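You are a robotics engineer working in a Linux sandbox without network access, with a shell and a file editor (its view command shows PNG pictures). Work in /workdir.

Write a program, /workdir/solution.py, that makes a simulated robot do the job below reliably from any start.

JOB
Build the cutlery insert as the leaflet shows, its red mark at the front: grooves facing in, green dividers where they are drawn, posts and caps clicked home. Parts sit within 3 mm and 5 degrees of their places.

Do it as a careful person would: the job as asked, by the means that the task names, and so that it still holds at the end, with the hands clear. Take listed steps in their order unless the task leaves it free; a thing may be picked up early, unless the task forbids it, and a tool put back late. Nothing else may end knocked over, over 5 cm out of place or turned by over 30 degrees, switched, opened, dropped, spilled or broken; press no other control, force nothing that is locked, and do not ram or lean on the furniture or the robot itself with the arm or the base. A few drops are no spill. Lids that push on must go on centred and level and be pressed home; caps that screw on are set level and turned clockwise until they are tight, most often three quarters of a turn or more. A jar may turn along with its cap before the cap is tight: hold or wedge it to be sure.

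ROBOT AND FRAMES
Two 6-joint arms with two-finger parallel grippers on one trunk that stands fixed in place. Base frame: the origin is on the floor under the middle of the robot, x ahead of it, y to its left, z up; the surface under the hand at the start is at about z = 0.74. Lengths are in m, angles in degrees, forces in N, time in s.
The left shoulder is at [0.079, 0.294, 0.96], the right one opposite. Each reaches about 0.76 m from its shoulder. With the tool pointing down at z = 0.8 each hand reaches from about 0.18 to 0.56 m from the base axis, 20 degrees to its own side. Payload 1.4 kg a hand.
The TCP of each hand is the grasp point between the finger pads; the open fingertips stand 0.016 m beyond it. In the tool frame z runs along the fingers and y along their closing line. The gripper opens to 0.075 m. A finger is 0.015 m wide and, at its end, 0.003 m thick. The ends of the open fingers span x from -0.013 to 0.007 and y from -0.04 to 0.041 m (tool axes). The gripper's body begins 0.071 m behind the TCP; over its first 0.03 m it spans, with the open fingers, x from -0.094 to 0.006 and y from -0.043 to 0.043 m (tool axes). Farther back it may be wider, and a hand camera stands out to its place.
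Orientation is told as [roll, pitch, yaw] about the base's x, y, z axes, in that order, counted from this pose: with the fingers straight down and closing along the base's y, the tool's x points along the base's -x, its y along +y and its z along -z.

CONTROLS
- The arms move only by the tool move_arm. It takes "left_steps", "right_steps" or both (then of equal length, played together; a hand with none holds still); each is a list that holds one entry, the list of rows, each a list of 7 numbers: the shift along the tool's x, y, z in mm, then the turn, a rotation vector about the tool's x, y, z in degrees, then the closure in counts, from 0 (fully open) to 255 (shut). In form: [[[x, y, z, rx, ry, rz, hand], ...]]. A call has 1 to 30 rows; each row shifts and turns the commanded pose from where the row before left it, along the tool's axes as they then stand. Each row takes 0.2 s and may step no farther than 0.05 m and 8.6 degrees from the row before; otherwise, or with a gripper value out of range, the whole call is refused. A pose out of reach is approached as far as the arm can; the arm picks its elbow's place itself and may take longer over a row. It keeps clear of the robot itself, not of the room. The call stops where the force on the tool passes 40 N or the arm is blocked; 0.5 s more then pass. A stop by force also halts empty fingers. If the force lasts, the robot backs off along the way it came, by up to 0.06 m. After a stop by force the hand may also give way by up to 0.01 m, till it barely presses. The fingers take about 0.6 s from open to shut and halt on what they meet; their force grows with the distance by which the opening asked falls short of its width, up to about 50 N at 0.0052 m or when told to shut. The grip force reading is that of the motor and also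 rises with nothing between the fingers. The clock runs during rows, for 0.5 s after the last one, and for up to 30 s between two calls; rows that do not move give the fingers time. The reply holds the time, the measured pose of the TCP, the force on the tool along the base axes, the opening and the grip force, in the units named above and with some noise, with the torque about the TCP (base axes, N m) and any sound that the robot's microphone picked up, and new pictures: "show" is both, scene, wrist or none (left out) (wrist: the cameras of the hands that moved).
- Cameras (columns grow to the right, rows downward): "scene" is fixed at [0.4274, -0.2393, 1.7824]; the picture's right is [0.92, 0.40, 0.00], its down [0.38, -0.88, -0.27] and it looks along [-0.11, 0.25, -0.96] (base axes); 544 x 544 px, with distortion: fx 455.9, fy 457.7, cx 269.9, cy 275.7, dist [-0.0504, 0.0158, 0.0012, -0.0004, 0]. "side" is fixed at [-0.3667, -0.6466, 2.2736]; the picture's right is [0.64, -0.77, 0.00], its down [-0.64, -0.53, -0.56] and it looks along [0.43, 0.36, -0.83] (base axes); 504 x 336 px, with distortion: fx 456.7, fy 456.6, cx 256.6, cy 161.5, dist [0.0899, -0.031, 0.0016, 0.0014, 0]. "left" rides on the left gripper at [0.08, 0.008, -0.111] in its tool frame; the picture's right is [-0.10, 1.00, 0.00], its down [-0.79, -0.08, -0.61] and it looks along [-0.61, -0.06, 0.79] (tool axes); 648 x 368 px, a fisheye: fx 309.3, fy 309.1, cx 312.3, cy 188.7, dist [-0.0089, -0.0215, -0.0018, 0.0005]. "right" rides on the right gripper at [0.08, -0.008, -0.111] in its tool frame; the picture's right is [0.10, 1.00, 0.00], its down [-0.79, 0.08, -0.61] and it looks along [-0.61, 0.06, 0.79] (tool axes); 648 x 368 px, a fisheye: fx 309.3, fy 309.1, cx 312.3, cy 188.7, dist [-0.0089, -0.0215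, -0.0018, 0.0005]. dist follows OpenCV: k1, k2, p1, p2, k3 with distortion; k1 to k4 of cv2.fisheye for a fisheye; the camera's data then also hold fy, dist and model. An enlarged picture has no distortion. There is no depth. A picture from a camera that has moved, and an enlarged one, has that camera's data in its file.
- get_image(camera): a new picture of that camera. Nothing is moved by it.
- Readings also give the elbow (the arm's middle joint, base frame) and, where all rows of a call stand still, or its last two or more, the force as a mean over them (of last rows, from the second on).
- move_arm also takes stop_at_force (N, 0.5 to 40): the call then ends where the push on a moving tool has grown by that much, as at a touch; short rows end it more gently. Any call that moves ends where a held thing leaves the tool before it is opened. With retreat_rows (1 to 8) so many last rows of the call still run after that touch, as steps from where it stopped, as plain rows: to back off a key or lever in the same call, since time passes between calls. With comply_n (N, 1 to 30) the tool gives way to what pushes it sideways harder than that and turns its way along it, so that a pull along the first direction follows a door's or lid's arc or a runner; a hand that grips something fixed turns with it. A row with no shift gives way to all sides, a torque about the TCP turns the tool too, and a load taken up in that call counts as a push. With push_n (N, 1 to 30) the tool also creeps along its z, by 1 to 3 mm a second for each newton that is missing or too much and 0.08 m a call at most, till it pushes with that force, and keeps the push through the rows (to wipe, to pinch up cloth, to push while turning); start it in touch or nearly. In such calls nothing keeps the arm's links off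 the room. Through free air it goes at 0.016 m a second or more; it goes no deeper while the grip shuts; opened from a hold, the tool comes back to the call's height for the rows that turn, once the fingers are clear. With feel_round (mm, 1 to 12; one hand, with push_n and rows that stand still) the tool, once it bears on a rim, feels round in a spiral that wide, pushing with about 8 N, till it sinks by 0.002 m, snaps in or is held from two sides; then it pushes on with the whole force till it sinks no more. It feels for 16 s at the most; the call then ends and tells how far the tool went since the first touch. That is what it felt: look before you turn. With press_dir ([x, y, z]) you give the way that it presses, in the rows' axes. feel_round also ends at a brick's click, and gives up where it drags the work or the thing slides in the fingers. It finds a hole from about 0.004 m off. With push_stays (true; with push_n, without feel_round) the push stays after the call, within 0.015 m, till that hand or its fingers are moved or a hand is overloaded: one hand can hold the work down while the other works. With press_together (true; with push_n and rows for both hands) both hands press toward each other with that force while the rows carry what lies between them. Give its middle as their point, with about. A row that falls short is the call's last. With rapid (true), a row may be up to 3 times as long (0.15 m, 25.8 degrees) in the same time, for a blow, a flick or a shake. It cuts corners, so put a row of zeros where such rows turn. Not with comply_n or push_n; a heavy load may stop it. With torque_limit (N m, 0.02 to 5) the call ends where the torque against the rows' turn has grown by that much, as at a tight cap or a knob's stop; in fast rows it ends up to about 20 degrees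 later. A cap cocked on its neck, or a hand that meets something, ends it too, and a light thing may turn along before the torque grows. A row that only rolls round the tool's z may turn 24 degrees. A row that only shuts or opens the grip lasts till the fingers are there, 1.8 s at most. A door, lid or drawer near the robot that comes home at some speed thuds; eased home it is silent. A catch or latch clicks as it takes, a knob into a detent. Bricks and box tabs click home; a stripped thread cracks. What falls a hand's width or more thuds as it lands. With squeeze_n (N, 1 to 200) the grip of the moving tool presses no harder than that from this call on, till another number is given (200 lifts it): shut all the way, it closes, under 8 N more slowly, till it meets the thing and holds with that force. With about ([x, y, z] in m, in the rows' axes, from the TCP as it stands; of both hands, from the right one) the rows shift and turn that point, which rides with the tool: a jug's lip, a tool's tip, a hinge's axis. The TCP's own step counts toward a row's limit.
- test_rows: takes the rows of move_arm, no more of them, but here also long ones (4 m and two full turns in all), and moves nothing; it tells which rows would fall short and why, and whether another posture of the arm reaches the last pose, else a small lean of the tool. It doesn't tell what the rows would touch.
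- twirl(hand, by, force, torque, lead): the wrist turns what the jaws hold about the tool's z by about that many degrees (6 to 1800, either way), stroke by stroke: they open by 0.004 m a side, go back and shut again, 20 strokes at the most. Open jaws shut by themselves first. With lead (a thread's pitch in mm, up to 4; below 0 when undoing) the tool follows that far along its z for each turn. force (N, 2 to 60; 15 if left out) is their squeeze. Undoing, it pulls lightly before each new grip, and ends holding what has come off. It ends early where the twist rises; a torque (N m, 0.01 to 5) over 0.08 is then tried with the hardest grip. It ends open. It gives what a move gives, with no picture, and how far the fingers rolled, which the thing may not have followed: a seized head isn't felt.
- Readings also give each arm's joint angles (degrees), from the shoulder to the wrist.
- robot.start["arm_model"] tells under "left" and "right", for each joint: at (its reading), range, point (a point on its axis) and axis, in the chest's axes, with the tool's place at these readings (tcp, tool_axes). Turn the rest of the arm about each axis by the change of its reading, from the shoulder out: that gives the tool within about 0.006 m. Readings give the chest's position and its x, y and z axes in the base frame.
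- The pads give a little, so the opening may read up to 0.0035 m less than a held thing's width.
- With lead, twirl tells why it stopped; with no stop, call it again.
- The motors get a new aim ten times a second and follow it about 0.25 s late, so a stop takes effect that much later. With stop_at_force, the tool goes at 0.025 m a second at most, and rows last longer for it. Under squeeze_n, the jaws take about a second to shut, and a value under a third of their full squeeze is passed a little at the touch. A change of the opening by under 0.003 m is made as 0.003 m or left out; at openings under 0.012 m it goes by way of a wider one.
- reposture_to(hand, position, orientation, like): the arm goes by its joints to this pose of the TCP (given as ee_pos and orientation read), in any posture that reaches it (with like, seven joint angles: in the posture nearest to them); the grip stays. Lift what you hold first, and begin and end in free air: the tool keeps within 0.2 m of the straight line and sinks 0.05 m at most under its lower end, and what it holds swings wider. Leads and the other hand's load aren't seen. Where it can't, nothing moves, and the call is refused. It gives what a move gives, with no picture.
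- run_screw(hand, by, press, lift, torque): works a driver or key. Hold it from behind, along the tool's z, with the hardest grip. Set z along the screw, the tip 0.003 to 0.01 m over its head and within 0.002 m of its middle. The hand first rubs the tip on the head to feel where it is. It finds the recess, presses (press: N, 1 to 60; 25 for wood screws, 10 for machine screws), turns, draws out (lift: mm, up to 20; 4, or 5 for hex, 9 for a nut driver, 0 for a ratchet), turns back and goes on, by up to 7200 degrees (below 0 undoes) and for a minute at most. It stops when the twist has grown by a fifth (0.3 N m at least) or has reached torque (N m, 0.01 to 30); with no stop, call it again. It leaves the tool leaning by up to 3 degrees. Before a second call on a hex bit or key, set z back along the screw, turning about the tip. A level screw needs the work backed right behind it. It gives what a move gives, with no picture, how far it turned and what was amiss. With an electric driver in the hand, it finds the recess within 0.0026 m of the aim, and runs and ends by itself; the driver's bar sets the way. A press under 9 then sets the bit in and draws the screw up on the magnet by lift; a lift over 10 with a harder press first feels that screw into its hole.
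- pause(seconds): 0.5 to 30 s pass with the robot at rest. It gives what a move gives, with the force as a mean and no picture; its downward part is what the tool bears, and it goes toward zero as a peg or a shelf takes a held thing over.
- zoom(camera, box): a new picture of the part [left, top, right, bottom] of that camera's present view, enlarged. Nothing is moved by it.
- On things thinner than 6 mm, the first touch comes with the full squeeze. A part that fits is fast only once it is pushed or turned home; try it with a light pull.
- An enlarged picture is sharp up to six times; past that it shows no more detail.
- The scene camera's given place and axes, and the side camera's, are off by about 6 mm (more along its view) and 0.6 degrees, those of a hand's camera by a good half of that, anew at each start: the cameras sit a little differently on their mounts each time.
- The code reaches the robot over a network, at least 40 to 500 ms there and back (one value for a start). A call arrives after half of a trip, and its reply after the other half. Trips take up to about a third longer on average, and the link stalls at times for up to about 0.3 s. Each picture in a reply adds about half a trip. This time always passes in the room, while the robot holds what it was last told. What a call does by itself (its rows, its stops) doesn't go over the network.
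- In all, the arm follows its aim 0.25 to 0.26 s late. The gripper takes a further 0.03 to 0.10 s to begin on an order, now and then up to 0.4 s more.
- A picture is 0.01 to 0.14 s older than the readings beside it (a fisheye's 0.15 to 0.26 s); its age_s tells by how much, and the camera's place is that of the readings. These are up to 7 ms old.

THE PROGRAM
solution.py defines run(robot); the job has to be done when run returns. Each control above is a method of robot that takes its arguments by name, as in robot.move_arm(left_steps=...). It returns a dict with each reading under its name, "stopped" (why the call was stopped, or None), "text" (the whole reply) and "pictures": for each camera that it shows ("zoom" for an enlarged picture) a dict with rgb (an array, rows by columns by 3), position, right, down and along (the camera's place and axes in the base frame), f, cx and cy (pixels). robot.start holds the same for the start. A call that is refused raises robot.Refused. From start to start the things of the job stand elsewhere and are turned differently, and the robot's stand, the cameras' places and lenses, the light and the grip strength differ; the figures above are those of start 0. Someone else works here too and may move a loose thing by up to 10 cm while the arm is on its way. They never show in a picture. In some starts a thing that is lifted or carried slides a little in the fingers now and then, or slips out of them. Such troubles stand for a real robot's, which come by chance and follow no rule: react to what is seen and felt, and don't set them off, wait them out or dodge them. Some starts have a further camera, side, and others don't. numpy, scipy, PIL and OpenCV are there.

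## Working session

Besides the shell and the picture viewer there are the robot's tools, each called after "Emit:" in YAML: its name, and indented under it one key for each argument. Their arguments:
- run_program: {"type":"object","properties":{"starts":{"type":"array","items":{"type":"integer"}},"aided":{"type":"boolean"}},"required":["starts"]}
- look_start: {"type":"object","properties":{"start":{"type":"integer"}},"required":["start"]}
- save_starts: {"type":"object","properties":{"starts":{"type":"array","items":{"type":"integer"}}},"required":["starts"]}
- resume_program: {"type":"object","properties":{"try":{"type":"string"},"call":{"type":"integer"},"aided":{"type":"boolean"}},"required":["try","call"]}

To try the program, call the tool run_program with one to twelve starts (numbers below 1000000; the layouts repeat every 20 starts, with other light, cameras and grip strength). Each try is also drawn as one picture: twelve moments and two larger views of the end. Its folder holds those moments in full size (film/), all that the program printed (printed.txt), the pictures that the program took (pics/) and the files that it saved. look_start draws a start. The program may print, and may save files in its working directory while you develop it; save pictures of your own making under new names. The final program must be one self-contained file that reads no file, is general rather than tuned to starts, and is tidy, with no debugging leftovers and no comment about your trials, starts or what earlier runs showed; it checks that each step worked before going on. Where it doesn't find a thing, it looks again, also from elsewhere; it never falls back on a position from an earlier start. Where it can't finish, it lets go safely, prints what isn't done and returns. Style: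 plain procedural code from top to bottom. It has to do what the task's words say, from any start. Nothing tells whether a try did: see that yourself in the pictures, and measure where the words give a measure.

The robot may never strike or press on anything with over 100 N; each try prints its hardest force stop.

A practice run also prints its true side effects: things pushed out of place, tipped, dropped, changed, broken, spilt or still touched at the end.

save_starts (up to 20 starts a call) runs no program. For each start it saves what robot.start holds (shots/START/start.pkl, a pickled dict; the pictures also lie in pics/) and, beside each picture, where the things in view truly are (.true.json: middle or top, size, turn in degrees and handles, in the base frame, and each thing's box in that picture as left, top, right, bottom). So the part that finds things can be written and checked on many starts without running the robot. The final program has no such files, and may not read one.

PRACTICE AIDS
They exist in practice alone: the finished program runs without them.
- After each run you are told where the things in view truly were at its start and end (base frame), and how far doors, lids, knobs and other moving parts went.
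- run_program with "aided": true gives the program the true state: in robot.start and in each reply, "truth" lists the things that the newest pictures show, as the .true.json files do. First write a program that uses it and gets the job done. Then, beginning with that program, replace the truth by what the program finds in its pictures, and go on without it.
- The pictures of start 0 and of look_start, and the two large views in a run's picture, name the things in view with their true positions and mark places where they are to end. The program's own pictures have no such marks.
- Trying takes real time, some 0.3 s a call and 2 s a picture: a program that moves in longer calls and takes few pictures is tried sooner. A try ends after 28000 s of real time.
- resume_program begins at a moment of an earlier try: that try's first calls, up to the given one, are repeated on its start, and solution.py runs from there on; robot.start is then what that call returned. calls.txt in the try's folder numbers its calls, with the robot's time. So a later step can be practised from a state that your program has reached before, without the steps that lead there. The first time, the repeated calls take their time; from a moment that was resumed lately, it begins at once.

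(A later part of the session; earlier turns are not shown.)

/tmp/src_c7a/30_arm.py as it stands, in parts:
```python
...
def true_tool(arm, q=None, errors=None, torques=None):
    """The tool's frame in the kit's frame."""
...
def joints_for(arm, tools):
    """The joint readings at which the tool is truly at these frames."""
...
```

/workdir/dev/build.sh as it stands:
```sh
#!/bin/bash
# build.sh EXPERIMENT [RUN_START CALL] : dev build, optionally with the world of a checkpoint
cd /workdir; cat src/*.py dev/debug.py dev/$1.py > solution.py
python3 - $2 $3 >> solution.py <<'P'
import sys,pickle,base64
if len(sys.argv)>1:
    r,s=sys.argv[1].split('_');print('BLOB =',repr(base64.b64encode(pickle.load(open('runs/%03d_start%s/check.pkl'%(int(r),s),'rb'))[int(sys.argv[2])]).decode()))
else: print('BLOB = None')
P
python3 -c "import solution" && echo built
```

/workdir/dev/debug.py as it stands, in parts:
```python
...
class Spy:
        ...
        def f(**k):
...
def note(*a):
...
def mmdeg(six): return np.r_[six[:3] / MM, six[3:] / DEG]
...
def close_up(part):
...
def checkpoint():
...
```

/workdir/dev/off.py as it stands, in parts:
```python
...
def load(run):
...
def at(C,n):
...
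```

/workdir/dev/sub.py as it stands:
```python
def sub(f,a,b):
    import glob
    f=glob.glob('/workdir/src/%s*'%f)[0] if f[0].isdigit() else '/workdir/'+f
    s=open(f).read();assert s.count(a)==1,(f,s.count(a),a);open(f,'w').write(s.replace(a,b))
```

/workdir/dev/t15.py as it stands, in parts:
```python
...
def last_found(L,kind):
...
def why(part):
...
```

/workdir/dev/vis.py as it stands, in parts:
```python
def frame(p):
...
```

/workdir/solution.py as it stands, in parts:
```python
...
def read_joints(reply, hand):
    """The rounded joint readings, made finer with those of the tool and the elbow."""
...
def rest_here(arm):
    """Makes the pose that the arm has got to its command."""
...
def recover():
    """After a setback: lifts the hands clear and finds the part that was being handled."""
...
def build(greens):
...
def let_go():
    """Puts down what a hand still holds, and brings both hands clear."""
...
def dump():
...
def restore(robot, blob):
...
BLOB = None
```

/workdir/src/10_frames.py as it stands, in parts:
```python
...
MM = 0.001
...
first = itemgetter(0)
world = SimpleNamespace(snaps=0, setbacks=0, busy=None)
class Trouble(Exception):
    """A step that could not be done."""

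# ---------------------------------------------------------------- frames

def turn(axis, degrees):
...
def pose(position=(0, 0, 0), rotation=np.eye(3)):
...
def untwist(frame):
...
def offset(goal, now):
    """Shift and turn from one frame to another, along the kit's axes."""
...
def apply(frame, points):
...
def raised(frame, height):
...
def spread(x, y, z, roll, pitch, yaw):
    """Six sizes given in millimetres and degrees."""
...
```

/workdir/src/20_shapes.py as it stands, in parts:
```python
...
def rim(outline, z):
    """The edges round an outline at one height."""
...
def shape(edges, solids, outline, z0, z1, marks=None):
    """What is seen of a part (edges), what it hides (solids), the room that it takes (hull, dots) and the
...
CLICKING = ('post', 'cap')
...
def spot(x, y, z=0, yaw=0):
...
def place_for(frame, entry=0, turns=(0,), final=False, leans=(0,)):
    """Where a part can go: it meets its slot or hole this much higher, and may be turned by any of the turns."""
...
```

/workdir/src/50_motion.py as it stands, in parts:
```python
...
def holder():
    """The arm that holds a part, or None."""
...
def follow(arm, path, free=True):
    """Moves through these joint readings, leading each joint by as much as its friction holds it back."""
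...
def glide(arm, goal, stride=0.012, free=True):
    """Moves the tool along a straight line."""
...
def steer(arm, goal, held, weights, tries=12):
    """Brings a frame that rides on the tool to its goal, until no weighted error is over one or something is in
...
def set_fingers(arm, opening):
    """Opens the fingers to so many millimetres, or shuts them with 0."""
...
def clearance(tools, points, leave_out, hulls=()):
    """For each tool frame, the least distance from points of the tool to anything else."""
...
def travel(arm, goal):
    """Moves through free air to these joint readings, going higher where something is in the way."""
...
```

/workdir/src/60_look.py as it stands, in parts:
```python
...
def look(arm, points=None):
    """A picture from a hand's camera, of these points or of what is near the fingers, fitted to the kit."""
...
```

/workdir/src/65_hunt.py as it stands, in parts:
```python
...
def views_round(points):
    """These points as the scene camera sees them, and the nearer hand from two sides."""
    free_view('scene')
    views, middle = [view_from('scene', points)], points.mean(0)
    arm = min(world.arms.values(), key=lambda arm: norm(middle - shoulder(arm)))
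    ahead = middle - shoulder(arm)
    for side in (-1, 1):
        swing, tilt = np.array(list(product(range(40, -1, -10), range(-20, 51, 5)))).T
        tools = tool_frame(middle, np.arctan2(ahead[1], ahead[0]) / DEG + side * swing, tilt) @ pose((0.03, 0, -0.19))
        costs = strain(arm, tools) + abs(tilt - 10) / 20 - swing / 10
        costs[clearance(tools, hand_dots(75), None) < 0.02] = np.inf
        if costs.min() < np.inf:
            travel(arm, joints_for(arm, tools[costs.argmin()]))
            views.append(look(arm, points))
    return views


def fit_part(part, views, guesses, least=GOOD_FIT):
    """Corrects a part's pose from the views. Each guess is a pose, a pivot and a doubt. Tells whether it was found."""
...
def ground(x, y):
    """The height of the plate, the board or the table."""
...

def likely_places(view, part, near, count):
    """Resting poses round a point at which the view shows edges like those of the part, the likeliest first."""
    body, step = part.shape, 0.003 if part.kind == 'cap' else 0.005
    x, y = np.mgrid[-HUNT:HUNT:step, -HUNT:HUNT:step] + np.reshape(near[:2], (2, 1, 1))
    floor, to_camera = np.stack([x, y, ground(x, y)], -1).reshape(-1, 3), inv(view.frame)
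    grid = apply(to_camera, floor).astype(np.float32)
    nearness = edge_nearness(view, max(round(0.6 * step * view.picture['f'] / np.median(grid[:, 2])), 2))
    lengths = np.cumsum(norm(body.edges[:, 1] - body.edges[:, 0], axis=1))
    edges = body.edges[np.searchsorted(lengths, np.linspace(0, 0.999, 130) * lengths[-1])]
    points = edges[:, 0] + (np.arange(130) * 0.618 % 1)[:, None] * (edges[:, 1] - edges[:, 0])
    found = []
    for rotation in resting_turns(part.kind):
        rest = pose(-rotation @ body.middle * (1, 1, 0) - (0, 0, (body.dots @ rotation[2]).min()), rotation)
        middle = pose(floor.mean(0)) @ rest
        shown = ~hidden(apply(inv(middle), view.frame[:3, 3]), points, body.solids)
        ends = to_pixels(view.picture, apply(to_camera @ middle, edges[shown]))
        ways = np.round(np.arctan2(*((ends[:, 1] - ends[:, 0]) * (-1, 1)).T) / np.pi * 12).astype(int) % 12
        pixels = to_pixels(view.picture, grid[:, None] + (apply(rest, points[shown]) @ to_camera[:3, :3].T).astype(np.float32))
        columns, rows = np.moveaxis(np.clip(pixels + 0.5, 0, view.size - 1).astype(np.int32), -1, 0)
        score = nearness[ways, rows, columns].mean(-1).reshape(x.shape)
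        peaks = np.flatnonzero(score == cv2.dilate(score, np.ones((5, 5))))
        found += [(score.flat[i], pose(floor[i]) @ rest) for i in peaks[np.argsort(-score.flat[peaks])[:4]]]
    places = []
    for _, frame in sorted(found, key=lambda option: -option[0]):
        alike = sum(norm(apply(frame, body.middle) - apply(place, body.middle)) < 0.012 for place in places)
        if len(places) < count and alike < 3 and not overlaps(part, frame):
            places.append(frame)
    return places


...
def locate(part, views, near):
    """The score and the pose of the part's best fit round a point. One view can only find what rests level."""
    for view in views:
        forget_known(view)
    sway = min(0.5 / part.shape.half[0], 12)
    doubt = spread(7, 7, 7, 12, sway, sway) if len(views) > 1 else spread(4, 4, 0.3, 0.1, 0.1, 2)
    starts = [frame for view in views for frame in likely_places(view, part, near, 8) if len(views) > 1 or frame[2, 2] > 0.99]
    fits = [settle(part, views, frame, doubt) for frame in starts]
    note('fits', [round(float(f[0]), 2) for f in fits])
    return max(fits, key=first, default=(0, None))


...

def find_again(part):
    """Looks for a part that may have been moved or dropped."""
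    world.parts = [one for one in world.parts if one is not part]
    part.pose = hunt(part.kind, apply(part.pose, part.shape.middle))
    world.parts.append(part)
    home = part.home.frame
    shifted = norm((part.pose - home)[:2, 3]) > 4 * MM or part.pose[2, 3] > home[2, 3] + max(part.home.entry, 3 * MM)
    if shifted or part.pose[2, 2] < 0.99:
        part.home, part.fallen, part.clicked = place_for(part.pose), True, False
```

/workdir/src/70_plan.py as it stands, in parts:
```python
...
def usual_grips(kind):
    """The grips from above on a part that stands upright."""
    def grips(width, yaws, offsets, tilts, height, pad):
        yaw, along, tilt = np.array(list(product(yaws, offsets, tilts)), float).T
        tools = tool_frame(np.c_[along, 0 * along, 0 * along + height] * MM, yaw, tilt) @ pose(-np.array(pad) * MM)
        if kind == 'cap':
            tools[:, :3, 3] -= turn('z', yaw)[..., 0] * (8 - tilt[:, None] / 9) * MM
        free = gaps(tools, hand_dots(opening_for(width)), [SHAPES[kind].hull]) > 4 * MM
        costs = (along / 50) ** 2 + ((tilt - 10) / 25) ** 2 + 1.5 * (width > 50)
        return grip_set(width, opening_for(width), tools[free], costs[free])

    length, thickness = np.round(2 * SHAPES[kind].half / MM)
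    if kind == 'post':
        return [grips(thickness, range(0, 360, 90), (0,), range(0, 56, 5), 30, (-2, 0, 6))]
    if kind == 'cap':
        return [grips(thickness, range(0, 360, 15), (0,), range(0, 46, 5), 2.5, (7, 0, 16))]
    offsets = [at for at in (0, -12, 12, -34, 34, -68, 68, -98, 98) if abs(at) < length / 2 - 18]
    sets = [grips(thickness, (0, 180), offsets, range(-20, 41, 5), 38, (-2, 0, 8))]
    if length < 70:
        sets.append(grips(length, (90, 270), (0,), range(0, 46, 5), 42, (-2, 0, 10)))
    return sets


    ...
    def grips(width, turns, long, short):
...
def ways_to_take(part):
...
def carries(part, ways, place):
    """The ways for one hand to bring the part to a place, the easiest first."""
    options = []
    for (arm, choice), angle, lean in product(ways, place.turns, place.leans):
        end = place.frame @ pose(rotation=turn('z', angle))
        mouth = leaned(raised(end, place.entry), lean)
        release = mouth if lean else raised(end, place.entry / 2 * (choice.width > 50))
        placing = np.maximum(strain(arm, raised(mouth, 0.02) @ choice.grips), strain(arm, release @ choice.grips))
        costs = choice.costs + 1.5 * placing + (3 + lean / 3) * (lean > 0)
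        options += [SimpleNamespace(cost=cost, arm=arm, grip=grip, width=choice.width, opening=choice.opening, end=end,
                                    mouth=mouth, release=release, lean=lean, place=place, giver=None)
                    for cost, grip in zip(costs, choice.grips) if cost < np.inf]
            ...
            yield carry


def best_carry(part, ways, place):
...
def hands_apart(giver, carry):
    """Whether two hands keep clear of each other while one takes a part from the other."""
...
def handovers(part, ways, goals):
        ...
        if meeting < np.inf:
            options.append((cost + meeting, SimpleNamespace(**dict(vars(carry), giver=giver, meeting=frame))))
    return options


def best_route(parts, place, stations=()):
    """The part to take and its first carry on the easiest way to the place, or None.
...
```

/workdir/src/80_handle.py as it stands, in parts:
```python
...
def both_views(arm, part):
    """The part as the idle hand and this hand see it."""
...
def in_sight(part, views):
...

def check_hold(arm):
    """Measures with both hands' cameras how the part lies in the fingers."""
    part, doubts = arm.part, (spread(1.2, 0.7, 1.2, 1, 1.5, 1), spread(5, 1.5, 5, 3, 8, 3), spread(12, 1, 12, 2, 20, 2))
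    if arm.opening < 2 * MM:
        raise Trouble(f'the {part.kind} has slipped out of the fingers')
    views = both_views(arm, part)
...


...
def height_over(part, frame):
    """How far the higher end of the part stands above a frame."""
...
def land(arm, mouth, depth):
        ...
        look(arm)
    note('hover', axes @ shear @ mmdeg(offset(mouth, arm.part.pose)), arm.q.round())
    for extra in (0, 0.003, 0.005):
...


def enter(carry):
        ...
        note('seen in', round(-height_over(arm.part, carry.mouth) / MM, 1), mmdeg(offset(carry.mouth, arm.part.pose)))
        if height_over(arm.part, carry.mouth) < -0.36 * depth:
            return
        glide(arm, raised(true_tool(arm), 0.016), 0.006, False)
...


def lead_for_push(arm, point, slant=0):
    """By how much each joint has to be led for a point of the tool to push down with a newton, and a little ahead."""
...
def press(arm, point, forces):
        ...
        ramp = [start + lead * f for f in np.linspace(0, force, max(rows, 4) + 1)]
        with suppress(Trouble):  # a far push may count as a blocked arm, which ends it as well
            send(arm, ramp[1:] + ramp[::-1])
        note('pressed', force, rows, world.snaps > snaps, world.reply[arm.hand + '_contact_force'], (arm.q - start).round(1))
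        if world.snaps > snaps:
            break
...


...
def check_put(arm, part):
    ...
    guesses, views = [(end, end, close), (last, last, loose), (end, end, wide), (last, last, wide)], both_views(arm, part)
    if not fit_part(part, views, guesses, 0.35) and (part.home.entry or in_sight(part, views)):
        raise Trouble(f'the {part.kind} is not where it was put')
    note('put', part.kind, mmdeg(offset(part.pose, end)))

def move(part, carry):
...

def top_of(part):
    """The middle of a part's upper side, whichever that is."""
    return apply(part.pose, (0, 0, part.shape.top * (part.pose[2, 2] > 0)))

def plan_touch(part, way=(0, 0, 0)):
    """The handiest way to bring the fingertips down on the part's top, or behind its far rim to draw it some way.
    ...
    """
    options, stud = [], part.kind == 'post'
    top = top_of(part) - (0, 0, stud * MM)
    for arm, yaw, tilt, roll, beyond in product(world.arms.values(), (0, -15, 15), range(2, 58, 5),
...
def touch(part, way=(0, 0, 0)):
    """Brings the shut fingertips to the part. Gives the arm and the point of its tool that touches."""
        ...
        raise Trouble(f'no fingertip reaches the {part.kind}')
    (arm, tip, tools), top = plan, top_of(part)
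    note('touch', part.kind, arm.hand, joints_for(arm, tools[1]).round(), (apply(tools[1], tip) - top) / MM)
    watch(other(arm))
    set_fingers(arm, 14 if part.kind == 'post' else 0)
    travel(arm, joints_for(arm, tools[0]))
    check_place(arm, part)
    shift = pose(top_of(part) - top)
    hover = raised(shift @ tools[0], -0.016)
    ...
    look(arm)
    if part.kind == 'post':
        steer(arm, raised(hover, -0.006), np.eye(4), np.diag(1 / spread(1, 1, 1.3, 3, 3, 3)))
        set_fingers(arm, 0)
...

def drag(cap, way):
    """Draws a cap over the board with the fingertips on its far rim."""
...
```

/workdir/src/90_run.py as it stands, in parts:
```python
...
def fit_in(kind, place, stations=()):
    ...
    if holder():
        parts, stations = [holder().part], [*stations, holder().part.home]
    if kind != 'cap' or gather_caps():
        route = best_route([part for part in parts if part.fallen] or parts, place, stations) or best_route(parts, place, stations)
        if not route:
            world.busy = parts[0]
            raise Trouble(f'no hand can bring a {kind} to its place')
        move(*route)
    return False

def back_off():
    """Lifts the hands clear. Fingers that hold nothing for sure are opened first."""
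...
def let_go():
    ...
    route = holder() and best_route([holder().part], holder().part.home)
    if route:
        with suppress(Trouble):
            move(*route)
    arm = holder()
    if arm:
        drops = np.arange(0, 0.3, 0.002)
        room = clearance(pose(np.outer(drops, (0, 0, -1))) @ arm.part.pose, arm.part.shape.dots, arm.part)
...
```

```bash
cd /workdir; python3 dev/show.py 30_41 20 1100 -k note | grep -E "!|carry (cap|post)|put (cap|post)" | cut -c1-150 | head -34
```

```text
n25 carry cap right 0.7 lean 0 w 28.0 grip [-6.38 -1.71 19.86] [ 15. -30.   0.] to [-178. -180.]
n48 put cap [-1.07 -0.07  0.33 -0.02 -0.05 -0.  ]
n48 carry cap left 0.9 lean 0 w 28.0 grip [-6.38  1.71 19.86] [-15. -30.  -0.] to [-178.  180.]
n70 put cap [-0.76  0.13  0.25  0.12  0.06 -0.01]
n70 carry cap right 1.3 lean 0 w 28.0 grip [-6.54 -3.78 19.62] [ 30. -35.  -0.] to [ 140. -205.]
n94 put cap [ 1.38 -0.12 -0.03  0.05 -0.05  0.01]
n94 carry cap left 1.4 lean 0 w 28.0 grip [-8.19  2.19 19.26] [-15. -40.   0.] to [140. 270.]
n114 ! trouble the cap is not to be seen in the fingers
n117 carry cap left 0.0 lean 0 w 28.0 grip [-8.46  2.72 19.26] [-14.84 -38.64  -0.04] to [-108. -138.]
n135 put cap [-3.04  2.02  0.21 -0.66 -0.15  0.  ]
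n135 carry post left 0.0 lean 0 w 26.0 grip [-3.01  0.   35.56] [  0. -10.   0.] to [-108.  138.]
n160 put post [ 0.11 -0.07  1.41  0.02 -0.01 -0.  ]
n160 carry post right 0.2 lean 0 w 26.0 grip [-0.   -3.93 34.95] [ 90. -20.   0.] to [ 108. -138.]
n194 put post [-0.17  0.02  0.55 -0.16  0.18  0.12]
n194 carry post left 0.2 lean 0 w 26.0 grip [-3.93  0.   34.95] [  0. -20.   0.] to [108. 138.]
n230 put post [-0.19  0.07  0.31  0.13  0.05  0.12]
n230 carry post left 0.2 lean 0 w 26.0 grip [ 0.    3.93 34.95] [-90. -20.   0.] to [-108. -138.]
n388 put post [0.04 0.1  0.48 0.08 0.06 0.38]
n388 carry post left 0.0 lean 0 w 26.0 grip [-3.01  0.   35.56] [  0. -10.   0.] to [-108.  138.]
n417 put post [ 0.18 -0.05  0.22 -0.05 -0.06 -0.04]
n865 carry cap left 5.1 lean 0 w 28.0 grip [-0.5   0.87 18.5 ] [-60.   0.   0.] to [140. 270.]
n879 ! trouble the fingers missed the cap
n888 ! found cap 3 0.75 [ -86. -171.    9.] [-0.22  0.25  0.94]
n888 carry cap right 0.3 lean 0 w 28.0 grip [-4.51 -1.21 19.93] [ 15. -20.   0.] to [ 108. -138.]
n918 put cap [ 0.23  0.2  -0.15  0.11  0.05  0.  ]
n918 carry cap left 0.2 lean 0 w 28.0 grip [-4.51  1.21 19.93] [-15. -20.   0.] to [108. 138.]
n951 put cap [ 0.15  0.1  -0.16  0.1  -0.1  -0.  ]
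n951 carry cap right 0.3 lean 0 w 28.0 grip [-0.   -4.67 19.93] [ 90. -20.   0.] to [-108. -138.]
n982 put cap [ 0.16 -0.05 -0.06 -0.21 -0.13 -0.  ]
n982 ! trouble no hand can bring a cap to its place
n990 ! found cap 3 0.77 [ -87. -172.    9.] [-0.15  0.29  0.94]
n990 carry cap right 14.4 lean 0 w 28.0 grip [ 0.    8.09 21.06] [-90. -15.   0.] to [-108.  138.]
n1023 put cap [ 0.31  0.06 -0.05  0.06 -0.13  0.  ]
```

View /workdir/runs/030_start41/film.png

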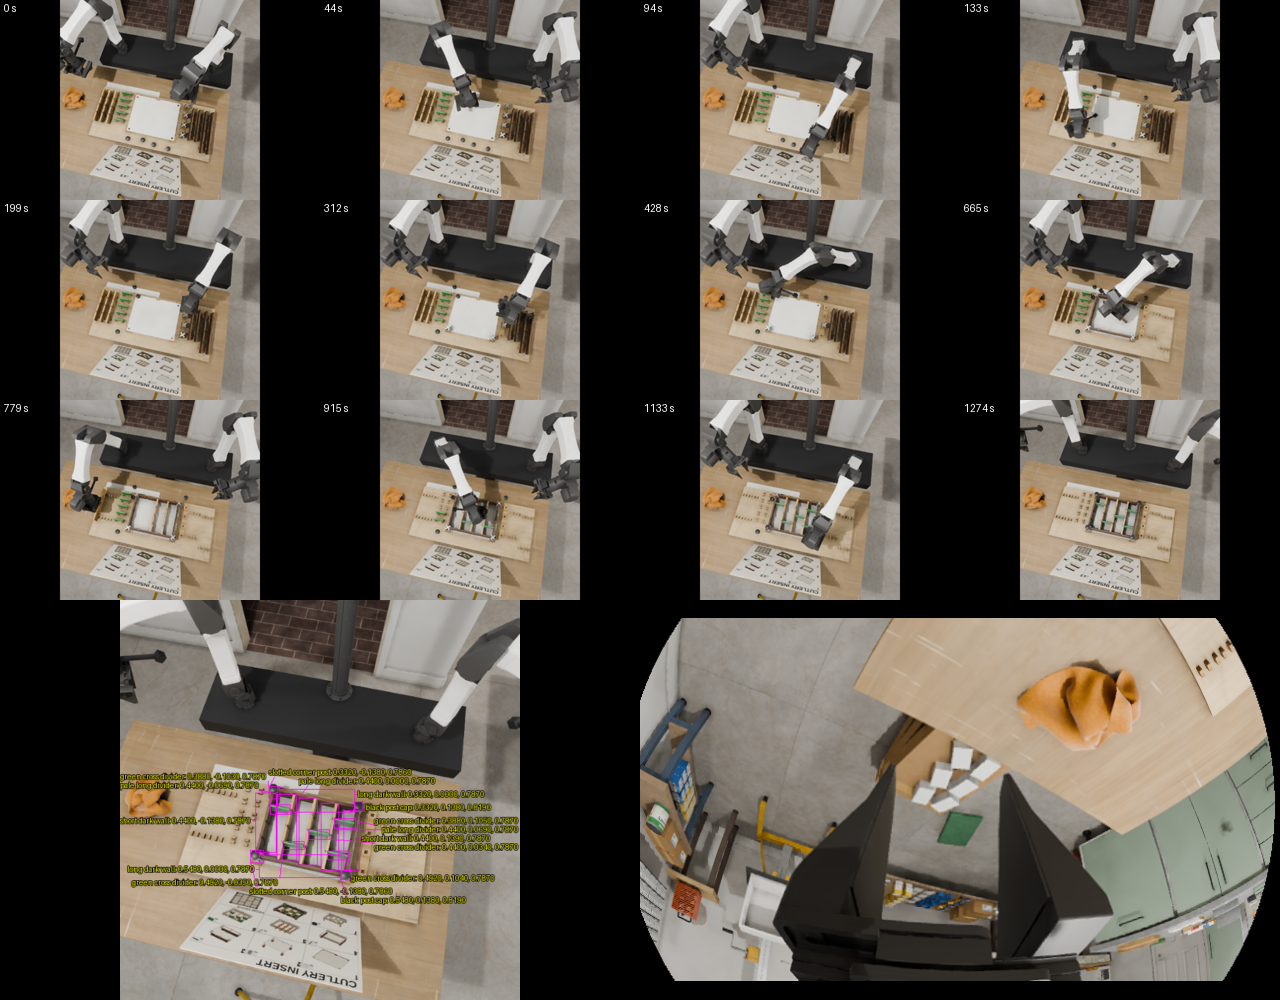

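```bash
cd /workdir; cp -r src /tmp/src_c8a; cat > /tmp/e.py <<'E'
import sys; sys.path.insert(0,'dev')
from sub import sub
sub('90','''        parts, stations = [holder().part], [*stations, holder().part.home]
''','''        parts, stations = [holder().part], [*stations, holder().part.home]
        if parts[0].kind != kind:
            place, stations = parts[0].home, ()
''')
sub('70','''    for (arm, choice), angle, lean in product(ways, place.turns, place.leans):
''','''    for (arm, choice), angle, lean in product(ways, place.turns, place.leans):
        if lean and choice.width > 40:
            continue
''')
sub('70','''choice.costs + 1.5 * placing +''','''choice.costs + placing * (1.5 + placing / 4) +''')
sub('80','''    note('hover',''','''    if abs(weights @ offset(hover, arm.part.pose)).max() > 5:
        raise Trouble(f'the {arm.part.kind} cannot be lined up')
    note('hover',''')
sub('80','''        if height_over(arm.part, carry.mouth) < -0.36 * depth:
''','''        if height_over(arm.part, carry.mouth) < -0.36 * depth and not astray(arm.part, carry.mouth):
''')
sub('80','''    check_hold(arm)
    if not place.entry:
''','''    check_hold(arm)
    if any(place.leans):
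        carry = best_carry(part, ways_to_take(part), amended(place, frame=carry.end, turns=(0,))) or carry
    if not place.entry:
''')
sub('80','''    if not fit_part(part, views, guesses, 0.35) and (part.home.entry or in_sight(part, views)):
''','''    seen = fit_part(part, views, guesses, 0.35)
    if in_sight(part, views) and not seen or part.home.entry and (astray(part, end) or not seen):
''')
sub('65','''def find_again(part):''','''def astray(part, frame):
    """Whether the part is tilted against a frame or lies beside it, rather than just above it."""
    here = inv(frame) @ part.pose
    aside = norm((part.pose - frame)[:2, 3]) + abs(here[1, 0]) * part.shape.half[0] * (part.kind not in CLICKING)
    return aside > 5 * MM or here[2, 2] < 0.985


def find_again(part):''')
sub('65','''    shifted = norm((part.pose - home)[:2, 3]) > 4 * MM or part.pose[2, 3] > home[2, 3] + max(part.home.entry, 3 * MM)
    if shifted or part.pose[2, 2] < 0.99:
''','''    if astray(part, home) or part.pose[2, 3] > home[2, 3] + max(part.home.entry, 3 * MM):
''')
sub('10','''# ---------------------------------------------------------------- frames
''','''def amended(record, **changes):
    return SimpleNamespace(**dict(vars(record), **changes))


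# ---------------------------------------------------------------- frames
''')
sub('70','''SimpleNamespace(**dict(vars(carry), giver=giver, meeting=frame))''','''amended(carry, giver=giver, meeting=frame)''')
E
python3 /tmp/e.py
cat >> dev/t15.py <<'E'
    if run=='32_74':
        ways=ways_to_take(part)
        for arm,ch in ways:
            for g,c in zip(ch.grips,ch.costs): print(arm.hand,mmdeg(untwist(g)).round(),g[:3,2],round(c,1))
        place=place_for(spot(-108,138,10),9,(0,90,180,270),True)
        anyhow = list(product(world.arms.values(), usual_grips(part.kind)))
        tk=list(islice(carries(part,anyhow,place),150));print(len(tk),sum(c.arm.hand=='left' for c in tk))
        for arm,ch in ways:
            for g in ch.grips:
                gv=SimpleNamespace(arm=arm,grip=g,width=ch.width,opening=ch.opening)
                print(sum(hands_apart(gv,c) for c in tk if c.arm is not arm),end=' ')
E
cd dev; python3 t15.py | tail -13
```

```text
  right 26.0 1280 reach 145 free 51 both 10 best 13.4
right [ -8.   0.  26. 127.  -0. 127.] [ 1. -0.  0.] 2.5
right [ -8.   0.  34. 127.  -0. 127.] [ 1. -0.  0.] 2.5
right [-14.   0.  26. 127.  -0. 127.] [ 1. -0.  0.] 2.7
right [-14.   0.  34. 127.  -0. 127.] [ 1. -0.  0.] 2.7
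right [-14.   0.  43. 127.  -0. 127.] [ 1. -0.  0.] 2.7
right [-20.   0.  17. 127.  -0. 127.] [ 1. -0.  0.] 3.2
right [-20.   0.  26. 127.  -0. 127.] [ 1. -0.  0.] 3.2
right [-20.   0.  34. 127.  -0. 127.] [ 1. -0.  0.] 3.2
right [-20.   0.  39. 110.  -0. 143.] [ 0.97 -0.    0.26] 3.4
right [-20.   0.  43. 127.  -0. 127.] [ 1. -0.  0.] 3.2
148 108
0 0 0 0 0 0 0 0 0 0 
```

```bash
cd /workdir; cat > /tmp/e.py <<'E'
import sys; sys.path.insert(0,'dev')
from sub import sub
# high grip on posts
sub('70','''    def grips(width, yaws, offsets, tilts, height, pad):''','''    def grips(width, yaws, offsets, tilts, height, pad, dislike=0):''')
sub('70','''((tilt - 10) / 25) ** 2 + 1.5 * (width > 50)''','''((tilt - 10) / 25) ** 2 + dislike''')
sub('70','''        return [grips(thickness, range(0, 360, 90), (0,), range(0, 56, 5), 30, (-2, 0, 6))]''',
'''        return [grips(thickness, range(0, 360, 90), (0,), range(0, 56, 5), 30, (-2, 0, 6)),
                grips(thickness, range(0, 360, 90), (0,), range(0, 31, 10), 42, (-2, 0, 8), 4)]''')
sub('70','''range(0, 46, 5), 42, (-2, 0, 10)))''','''range(0, 46, 5), 42, (-2, 0, 10), 1.5))''')
# hunt
sub('65','''            travel(arm, joints_for(arm, tools[costs.argmin()]))
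            views.append(look(arm, points))
''','''            with suppress(Trouble):
                travel(arm, joints_for(arm, tools[costs.argmin()]))
                views.append(look(arm, points))
''')
sub('65','''def likely_places(view, part, near, count):
    """Resting poses round a point at which the view shows edges like those of the part, the likeliest first."""''',
'''def likely_places(view, part, near, height, count):
    """Poses at a height over the ground round a point at which the view shows edges like the part's, the likeliest first."""''')
sub('65','''np.stack([x, y, ground(x, y)], -1)''','''np.stack([x, y, ground(x, y) + height], -1)''')
sub('65','''    starts = [frame for view in views for frame in likely_places(view, part, near, 8) if len(views) > 1 or frame[2, 2] > 0.99]
''','''    starts = [frame for view in views for frame in likely_places(view, part, near, 0, 8) if len(views) > 1 or frame[2, 2] > 0.99]
    starts += [frame for view in views[:2] * (len(views) > 1) for frame in likely_places(view, part, near, 0.05, 5)]
''')
# drawing any part
sub('80','''def top_of(part):
    """The middle of a part's upper side, whichever that is."""
    return''','''def top_of(part, way):
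    """The middle of a part's upper side, whichever that is. To draw a long part some way, a point near its hind end."""
    if any(way) and part.kind != 'cap':
        points, ahead = apply(part.pose, part.shape.dots), way / norm(way)
        hind = points[points @ ahead < (points @ ahead).min() + 0.006]
        return np.r_[hind.mean(0)[:2] + 0.014 * ahead[:2], hind[:, 2].max()]
    return''')
sub('80','''    options, stud = [], part.kind == 'post'
    top = top_of(part) - (0, 0, stud * MM)''','''    options, stud = [], part.kind == 'post' and not any(way)
    top = top_of(part, way) - (0, 0, stud * MM)''')
sub('80','''    (arm, tip, tools), top = plan, top_of(part)
''','''    (arm, tip, tools), top, stud = plan, top_of(part, way), part.kind == 'post' and not any(way)
''')
sub('80','''    set_fingers(arm, 14 if part.kind == 'post' else 0)''','''    set_fingers(arm, 14 * stud)''')
sub('80','''    shift = pose(top_of(part) - top)''','''    shift = pose(top_of(part, way) - top)''')
sub('80','''    if part.kind == 'post':
        steer(arm, raised(hover, -0.006)''','''    if stud:
        steer(arm, raised(hover, -0.006)''')
s=open('src/80_handle.py').read()
i=s.index('def drag(cap, way):')
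s=s[:i]+'''def drag(part, way):
    """Draws a part over the board with the fingertips on its far rim."""
    checkpoint()
    arm, tip = touch(part, way)
    start = true_tool(arm)
    close_up(part)
    push = 1.5 * lead_for_push(arm, tip)
    shares = np.linspace(0, 1, int(norm(way) / 0.005) + 2)
    follow(arm, [joints_for(arm, pose(way * share) @ start) + push for share in shares], False)
    moved = apply(true_tool(arm), tip) - apply(start, tip)
    note('dragged', way / MM, moved / MM, world.reply[arm.hand + '_contact_force'])
    close_up(part)
    glide(arm, raised(true_tool(arm), 0.025), 0.006, False)
    guesses = [pose(moved * (share, share, 0)) @ part.pose for share in (1, 0.7, 0.4, 0)]
    if part.fallen:
        part.pose = guesses[0]
        back_off()
        find_again(part)
    elif not fit_part(part, both_views(arm, part), [(guess, guess, spread(5, 5, 0.1, 0.1, 0.1, 0.1)) for guess in guesses]):
        raise Trouble(f'the {part.kind} is not where it was drawn')
    part.home = place_for(part.pose)
    note('cap at', part.pose[:3, 3] / MM)


def draw_clear(part):
    """Draws a part that no hand can take toward the robot, along one of its own axes. Tells whether there was a way."""
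    axes = [axis * (1, 1, 0) / norm(axis[:2]) for axis in np.r_[part.pose[:3, :3].T, -part.pose[:3, :3].T] if norm(axis[:2]) > 0.7]
    for length, axis in product((0.05, 0.03, 0.015), sorted(axes, key=first)):
        room = clearance(pose(np.outer(np.linspace(0, length, 8), axis)) @ part.pose, part.shape.dots, part)
        if room.min() > min(room[0], 0) - 2 * MM and plan_touch(part, axis * length):
            drag(part, axis * length)
            return True
    return False


'''
open('src/80_handle.py','w').write(s)
sub('90','''        if not route:
            world.busy = parts[0]
            raise Trouble(f'no hand can bring a {kind} to its place')
        move(*route)
''','''        if route:
            move(*route)
        elif holder() or not any(draw_clear(part) for part in parts if part.fallen):
            world.busy = parts[0]
            raise Trouble(f'no hand can bring a {kind} to its place')
''')
E
python3 /tmp/e.py; cat > dev/t17.py <<'E'
from t15 import *
import plan
for run,kind,n in (('32_68','long wall',582),('32_71','post',309),('32_74','post',250)):
    L,Z,C=load(run);at(C,n);f=last_found(L,kind)
    part=[p for p in world.parts if p.kind==kind and p.fallen][0] if kind=='post' else min([p for p in world.parts if p.kind==kind],key=lambda p:norm(p.pose[:3,3]-f[:3,3]))
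    if kind=='post': world.parts=[p for p in world.parts if p is part or p.kind!='post']
    part.pose=f;part.fallen=True
    def dr(part,way):
        arm,tip,tools=plan_touch(part,way);print(' drag',way/MM,arm.hand,joints_for(arm,tools[1]),apply(tools[1],tip)/MM)
        part.pose=pose(way)@part.pose;why(part)
    plan.drag=dr
    print(run,draw_clear(part))
    if run=='32_74':
        part.pose=f;r=best_route([part],place_for(spot(-108,138,10),9,(0,90,180,270),True));print(r and (r[1].cost,r[1].giver))
E
cd dev; python3 t17.py | grep -v "right.*reach 0" | cut -c1-160
```

```text
 drag [-49.95   2.13  -0.  ] left [-9.26 65.06 61.01 17.56 89.51 84.72] [156.88 312.4   17.99]
  left 10.0 234 reach 4 free 0 both 0 best -20.0
  left 10.0 716 reach 12 free 0 both 0 best -16.3
  left 50 984 reach 113 free 47 both 18 best 19.6
32_68 True
 drag [-40.55  29.26  -0.  ] left [14.13 39.21 92.82 31.8  91.71  2.92] [-59.72 199.47  34.85]
  left 26.0 48 reach 0 free 0 both 0 best 0.0
  left 26.0 16 reach 0 free 0 both 0 best 0.0
  left 26.0 1280 reach 144 free 131 both 57 best 14.5
32_71 True
 drag [-48.64  11.59  -0.  ] right [ 31.47  23.98 125.54  23.62  91.84 -80.5 ] [-128.7  -223.7    14.77]
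  left 26.0 48 reach 0 free 0 both 0 best 0.0
  left 26.0 16 reach 0 free 0 both 0 best 0.0
  left 26.0 1280 reach 0 free 38 both 0 best 0.0
  right 26.0 48 reach 12 free 0 both 0 best -72.3
  right 26.0 16 reach 5 free 0 both 0 best -111.3
  right 26.0 1280 reach 228 free 38 both 22 best 16.1
32_74 True
(np.float64(4.0), namespace(cost=np.float64(3.15140625), arm=namespace(hand='right', q=array([ -4.61,  -2.12, 103.23,  63.5 ,  51.1 , -66.2 ]), aim=array([[-0.2
       [-0.69,  0.39,  0.61, -0.25],
       [-0.66, -0.01, -0.75,  1.01],
       [ 0.  ,  0.  ,  0.  ,  1.  ]]), slack=array([ 0.73,  1.  , -1.  ,  0.5 ,  1.  ,  1.  ]), lead=array([[-0.14, -0.99, -0.43, -0.45, -0.47, -0.35],
       [ 0.37,  0.63,  0.53,  0.5 ,  0.5 ,  0.49]]), closure=255, opening=0.0, mount=array([[ 0.1 , -0.79, -0.61,  0.07],
       [ 1.  ,  0.08,  0.06, -0.01],
       [ 0.  , -0.61,  0.79, -0.11],
       [ 0.  ,  0.  ,  0.  ,  1.  ]]), errors=array([ 0.01, -0.  ,  0.  , -0.  , -0.01, -0.  , -0.75,  0.18,  0.15, -0.37, -1.45, -1.42,  0.  ,  0.02,  0.07,  0
        0.  ,  0.  ,  0.  , -0.  ,  0.01, -0.01,  0.  ,  0.  ,  0.  , -0.  ,  0.  , -0.  ,  0.  ]), doubt=array([[ 0., -0.,  0., ..., -0.,  0., -0.],
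       [-0.,  0.,  0., ...,  0.,  0., -0.],
       [ 0.,  0.,  0., ...,  0.,  0., -0.],
       ...,
       [-0.,  0.,  0., ...,  0.,  0., -0.],
       [ 0.,  0.,  0., ...,  0.,  0., -0.],
       [-0., -0., -0., ..., -0., -0.,  0.]], shape=(36, 36)), part=None, held=array([[-0.82, -0.01, -0.57,  0.01],
       [-0.01,  1.  , -0.  ,  0.  ],
       [ 0.57,  0.  , -0.82,  0.03],
       [ 0.  ,  0.  ,  0.  ,  1.  ]]), width=np.float64(26.0)), grip=array([[-0.  , -0.  ,  1.  , -0.02],
       [ 0.  , -1.  , -0.  ,  0.  ],
       [ 1.  ,  0.  ,  0.  ,  0.02],
       [ 0.  ,  0.  ,  0.  ,  1.  ]]), width=np.float64(26.0), opening=np.float64(36.0)))
```

```bash
cd /workdir; cat > /tmp/e.py <<'E'
import sys; sys.path.insert(0,'dev')
from sub import sub
sub('90','''            world.busy = parts[0]
''','''            world.busy = max(parts, key=lambda part: part.fallen)
''')
E
python3 /tmp/e.py
cat > dev/x11.py <<'E'
# resume after a drop: world of the checkpoint before it; LOST = (kind, x, y) of where it was let go
def run(robot):
    try:
        restore(robot, BLOB)
        for arm in world.arms.values(): arm.q = read_joints(robot.start, arm.hand); arm.opening = robot.start[arm.hand + '_grip_width']; arm.closure = int(255 * (1 - arm.opening / .075)) if arm.opening > .002 else 255; arm.closure = max(arm.closure, 0)
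        for arm in world.arms.values(): rest_here(arm)
        kind, home, at = LOST
        world.busy = min([p for p in world.parts if p.kind == kind and not p.done], key=lambda p: norm(p.pose[:2, 3] / MM - home))
        world.busy.pose = pose((*np.array(at) * MM, 0.02), world.busy.pose[:3, :3])
        recover()
        build(world.greens); let_go()
    except Trouble as t:
        note('TROUBLE', t); print(t)
    finally:
        dump()
E
dev/build.sh x11 32_68 582; echo "LOST=('long wall',(30,321),(20,341))" >> solution.py; python3 dev/show.py 32_68 580 598 -k note | grep carry | cut -c1-120
```

```text
built
n582 carry long wall left 0.2 lean 0 w 10.0 grip [-4.62  0.   44.83] [  0. -20.   0.] to [-108.    0.]
```

Emit:
resume_program:
  try: "032_start68"
  call: 597

```text
start 68: the program ran to its end; ended at 2134 s after 740 calls; force stops 1, the hardest at 40 N; side effects: none; picture: runs/033_start68/film.png
truly, at the start (base frame, m): long dark wall middle [0.57, 0.412, 0.777], turned 0.0 degrees; short dark wall middle [0.54, 0.33, 0.777], turned 0.0 degrees; long dark wall middle [0.57, 0.371, 0.777], turned 0.0 degrees; short dark wall middle [0.54, 0.289, 0.777], turned 0.0 degrees; pale long divider middle [0.54, -0.23, 0.777], turned 0.0 degrees; pale long divider middle [0.54, -0.271, 0.777], turned 0.0 degrees; pale long divider middle [0.54, -0.312, 0.777], turned 0.0 degrees; green cross divider middle [0.43, -0.162, 0.777], turned -90.0 degrees; green cross divider middle [0.475, -0.162, 0.777], turned -90.0 degrees; green cross divider middle [0.52, -0.162, 0.777], turned -90.0 degrees; green cross divider middle [0.565, -0.162, 0.777], turned -90.0 degrees; green cross divider middle [0.61, -0.162, 0.777], turned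 -90.0 degrees; slotted corner post middle [0.435, 0.242, 0.786], turned -90.0 degrees; black post cap middle [0.71, 0.155, 0.758], turned -90.0 degrees; slotted corner post middle [0.497, 0.242, 0.786], turned -90.0 degrees; black post cap middle [0.698, 0.101, 0.758], turned 140.0 degrees
truly, at the end (base frame, m): long dark wall middle [0.431, 0.051, 0.787], turned -90.0 degrees; short dark wall middle [0.539, 0.188, 0.787], turned 180.0 degrees; long dark wall middle [0.648, 0.05, 0.787], turned 90.0 degrees; short dark wall middle [0.539, -0.088, 0.787], turned 0.0 degrees; pale long divider middle [0.539, 0.12, 0.787], turned 0.0 degrees; pale long divider middle [0.539, 0.05, 0.787], turned 0.0 degrees; pale long divider middle [0.539, -0.019, 0.787], turned 0.0 degrees; green cross divider middle [0.591, 0.154, 0.787], turned -90.0 degrees; green cross divider middle [0.591, 0.016, 0.787], turned -90.0 degrees; green cross divider middle [0.539, 0.085, 0.787], turned -90.0 degrees; green cross divider middle [0.487, 0.154, 0.787], turned -91.0 degrees; green cross divider middle [0.487, -0.053, 0.787], turned -90.0 degrees; slotted corner post middle [0.647, -0.088, 0.786], turned 180.0 degrees; black post cap middle [0.648, 0.188, 0.819], turned -91.0 degrees; slotted corner post middle [0.431, -0.088, 0.786], turned -91.0 degrees; black post cap middle [0.432, 0.188, 0.819], turned 140.0 degrees
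```

```bash
cd /workdir; python3 dev/show.py 33_68 -k note | grep -E "!|drag|touch" | cut -c1-150 | head; dev/build.sh x4 32_71 309
```

```text
n17 ! found long wall 3 0.65 [ 19. 316.  16.] [-0.  1.  0.]
n17 touch long wall left [-9. 65. 61. 18. 89. 85.] [21.91  2.04 -3.67]
n28 dragged [-49.96   2.02  -0.  ] [-52.03   1.51  -3.52] [4.3, 0.2, -1.5]
n39 ! found long wall 3 0.66 [-26. 319.  16.] [-0.  1.  0.]
n52 ! handover 50 [-102.    7.   25.  -42.  101. -101.] [-202.   11.  157.   20.    9.  -40.]
n147 ! trouble the left arm was stopped: stopped in row 3 (left hand): the held thing left the tool; the commanded pose is now the measured one
n155 ! found short wall 3 0.59 [  2. 280.  25.] [-0. -0.  1.]
built
```

Emit:
resume_program:
  try: "032_start71"
  call: 309

```text
start 71: the program ran to its end; ended at 2319 s after 1168 calls; force stops 0; side effects: none; picture: runs/034_start71/film.png
truly, at the start (base frame, m): long dark wall middle [0.57, 0.362, 0.777], turned 0.0 degrees; short dark wall middle [0.54, 0.28, 0.777], turned 0.0 degrees; long dark wall middle [0.57, 0.321, 0.777], turned 0.0 degrees; short dark wall middle [0.54, 0.239, 0.777], turned 0.0 degrees; pale long divider middle [0.54, -0.28, 0.777], turned 0.0 degrees; pale long divider middle [0.54, -0.321, 0.777], turned 0.0 degrees; pale long divider middle [0.54, -0.362, 0.777], turned 0.0 degrees; green cross divider middle [0.43, -0.212, 0.777], turned -90.0 degrees; green cross divider middle [0.475, -0.212, 0.777], turned -90.0 degrees; green cross divider middle [0.52, -0.212, 0.777], turned -90.0 degrees; green cross divider middle [0.565, -0.212, 0.777], turned -90.0 degrees; green cross divider middle [0.61, -0.212, 0.777], turned -90.0 degrees; slotted corner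 post middle [0.435, 0.192, 0.786], turned -90.0 degrees; black post cap middle [0.7, 0.103, 0.758], turned -15.0 degrees; slotted corner post middle [0.497, 0.192, 0.786], turned -90.0 degrees; black post cap middle [0.71, 0.035, 0.758], turned -90.0 degrees
truly, at the end (base frame, m): long dark wall middle [0.431, -0.001, 0.787], turned -90.0 degrees; short dark wall middle [0.539, 0.138, 0.787], turned -180.0 degrees; long dark wall middle [0.648, 0.0, 0.787], turned 90.0 degrees; short dark wall middle [0.539, -0.139, 0.787], turned 0.0 degrees; pale long divider middle [0.539, 0.068, 0.787], turned 0.0 degrees; pale long divider middle [0.539, -0.001, 0.787], turned 0.0 degrees; pale long divider middle [0.539, -0.07, 0.787], turned 0.0 degrees; green cross divider middle [0.591, 0.104, 0.787], turned -90.0 degrees; green cross divider middle [0.591, -0.036, 0.787], turned -89.0 degrees; green cross divider middle [0.538, 0.033, 0.787], turned -90.0 degrees; green cross divider middle [0.487, 0.104, 0.787], turned -90.0 degrees; green cross divider middle [0.487, -0.105, 0.787], turned -90.0 degrees; slotted corner post middle [0.648, -0.138, 0.786], turned 180.0 degrees; black post cap middle [0.431, 0.138, 0.819], turned -12.0 degrees; slotted corner post middle [0.431, 0.138, 0.786], turned -89.0 degrees; black post cap middle [0.432, -0.138, 0.819], turned -91.0 degrees
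```

```bash
cd /workdir; python3 dev/show.py 34_71 -k note | grep -E "!|drag|touch" | cut -c1-150 | head; dev/build.sh x11 32_77 830; echo "LOST=('green divider',HOME,(20,-28))" > /tmp/l; python3 - <<'E'
import pickle,sys
sys.path.insert(0,'dev')
from off import *
L,Z,C=load('32_77');at(C,830)
print([(p.pose[:2,3]/MM) for p in world.parts if p.kind=='green divider' and not p.done])
f=[e for e in L if e['k']=='fit' and e['what']=='green divider' and 830<e['n']<840];print(f[0]['pose'][:2,3]/MM)
open('solution.py','a').write("LOST=('green divider',(%d,%d),(20,-28))\n"%tuple(f[0]['pose'][:2,3]/MM))
E
```

```text
n30 touch post left [ 16.  54.  66.  59.  91. -10.] [ 19.32 -10.52  -3.67]
n41 dragged [-40.57  29.23  -0.  ] [-41.97  28.82  -3.11] [2.8, -1.0, -0.9]
n53 ! found post 3 0.59 [-122.  226.   13.] [-1.  0.  0.]
n53 touch post left [13. 44. 87. 43. 92.  3.] [21.51 -4.64 -3.67]
n66 dragged [-47.08  16.83   0.  ] [-46.53  16.05  -2.45] [2.6, -1.3, -0.2]
n78 ! found post 3 0.65 [-154.  234.    8.] [-0.95 -0.06 -0.32]
n90 ! handover 26.0 [ -8.   0.   9. 127.  -0. 127.] [-179.   56.  167.   67.  -22. -113.]
n949 ! trouble the green divider is not where it was put
n957 ! found green divider 3 0.71 [-48. 100.  80.] [0.09 0.16 0.98]
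built
[array([  25., -212.]), array([  70., -212.])]
[  24.8  -212.79]
```

Emit:
resume_program:
  try: "032_start77"
  call: 846

```text
start 77: the program ran to its end; ended at 1709 s after 118 calls; force stops 0; side effects: none; picture: runs/035_start77/film.png
truly, at the start (base frame, m): long dark wall middle [0.42, 0.412, 0.777], turned 0.0 degrees; short dark wall middle [0.39, 0.33, 0.777], turned 0.0 degrees; long dark wall middle [0.42, 0.371, 0.777], turned 0.0 degrees; short dark wall middle [0.39, 0.289, 0.777], turned 0.0 degrees; pale long divider middle [0.39, -0.23, 0.777], turned 0.0 degrees; pale long divider middle [0.39, -0.271, 0.777], turned 0.0 degrees; pale long divider middle [0.39, -0.312, 0.777], turned 0.0 degrees; green cross divider middle [0.28, -0.162, 0.777], turned -90.0 degrees; green cross divider middle [0.325, -0.162, 0.777], turned -90.0 degrees; green cross divider middle [0.37, -0.162, 0.777], turned -90.0 degrees; green cross divider middle [0.415, -0.162, 0.777], turned -90.0 degrees; green cross divider middle [0.46, -0.162, 0.777], turned -90.0 degrees; slotted corner post middle [0.285, 0.242, 0.786], turned -90.0 degrees; black post cap middle [0.548, 0.173, 0.758], turned 91.0 degrees; slotted corner post middle [0.347, 0.242, 0.786], turned -90.0 degrees; black post cap middle [0.56, 0.085, 0.758], turned -90.0 degrees
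truly, at the end (base frame, m): long dark wall middle [0.282, 0.051, 0.787], turned -90.0 degrees; short dark wall middle [0.39, 0.189, 0.787], turned -180.0 degrees; long dark wall middle [0.499, 0.051, 0.787], turned 90.0 degrees; short dark wall middle [0.39, -0.088, 0.787], turned 0.0 degrees; pale long divider middle [0.391, 0.051, 0.787], turned -180.0 degrees; pale long divider middle [0.391, 0.12, 0.787], turned 0.0 degrees; pale long divider middle [0.39, -0.018, 0.787], turned 0.0 degrees; green cross divider middle [0.443, 0.155, 0.787], turned -90.0 degrees; green cross divider middle [0.442, 0.017, 0.787], turned -91.0 degrees; green cross divider middle [0.391, 0.086, 0.787], turned -90.0 degrees; green cross divider middle [0.411, 0.024, 0.822], turned -90.0 degrees; green cross divider middle [0.46, -0.162, 0.777], turned -90.0 degrees; slotted corner post middle [0.282, 0.188, 0.786], turned 0.0 degrees; black post cap middle [0.548, 0.173, 0.758], turned 91.0 degrees; slotted corner post middle [0.499, -0.087, 0.786], turned 0.0 degrees; black post cap middle [0.56, 0.085, 0.758], turned -90.0 degrees
a green divider is not to be found
```

```bash
cd /workdir; python3 dev/show.py 35_77 -k note | cut -c1-220 | head -3; python3 dev/show.py 35_77 0 20 -k fit | grep green | tail -1 | cut -c1-200; python3 dev/show.py 35_77 -z 1 2 3 > /dev/null
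```

```text
n11 fits [0.29, 0.0, 0.34, 0.21, 0.0, 0.0, 0.29, 0.41, 0.0, 0.0, 0.0, 0.35, 0.36, 0.1, 0.22, 0.11, 0.31, 0.29, 0.0, 0.21, 0.0, 0.0, 0.0, 0.38, 0.31, 0.34, 0.24, 0.26, 0.32, 0.1, 0.13, 0.2, 0.12, 0.11]
n18 fits [0.36, 0.38, 0.39, 0.27, 0.36, 0.0, 0.0, 0.38, 0.35, 0.0, 0.04, 0.0, 0.14, 0.0, 0.0, 0.0, 0.22, 0.0, 0.27, 0.28, 0.22, 0.27, 0.0, 0.26, 0.24, 0.26, 0.22, 0.14, 0.25, 0.12, 0.27, 0.33, 0.18, 0.17]
n24 fits [0.33, 0.0, 0.3, 0.56, 0.37, 0.0, 0.23, 0.0, 0.41, 0.36, 0.21, 0.37, 0.49, 0.41, 0.0, 0.0, 0.19, 0.28, 0.1, 0.26, 0.22, 0.24, 0.29, 0.23, 0.2, 0.32, 0.18, 0.0, 0.29, 0.27, 0.16, 0.14, 0.13, 0.21]
n18 [152] green divider 0.17 [ 0.21 -0.19  2.02  4.53  2.98  4.73] sd [0.15 0.2  0.19 0.39 0.4  0.33] [(4, 36), (5, 0), (6, 78)]
```

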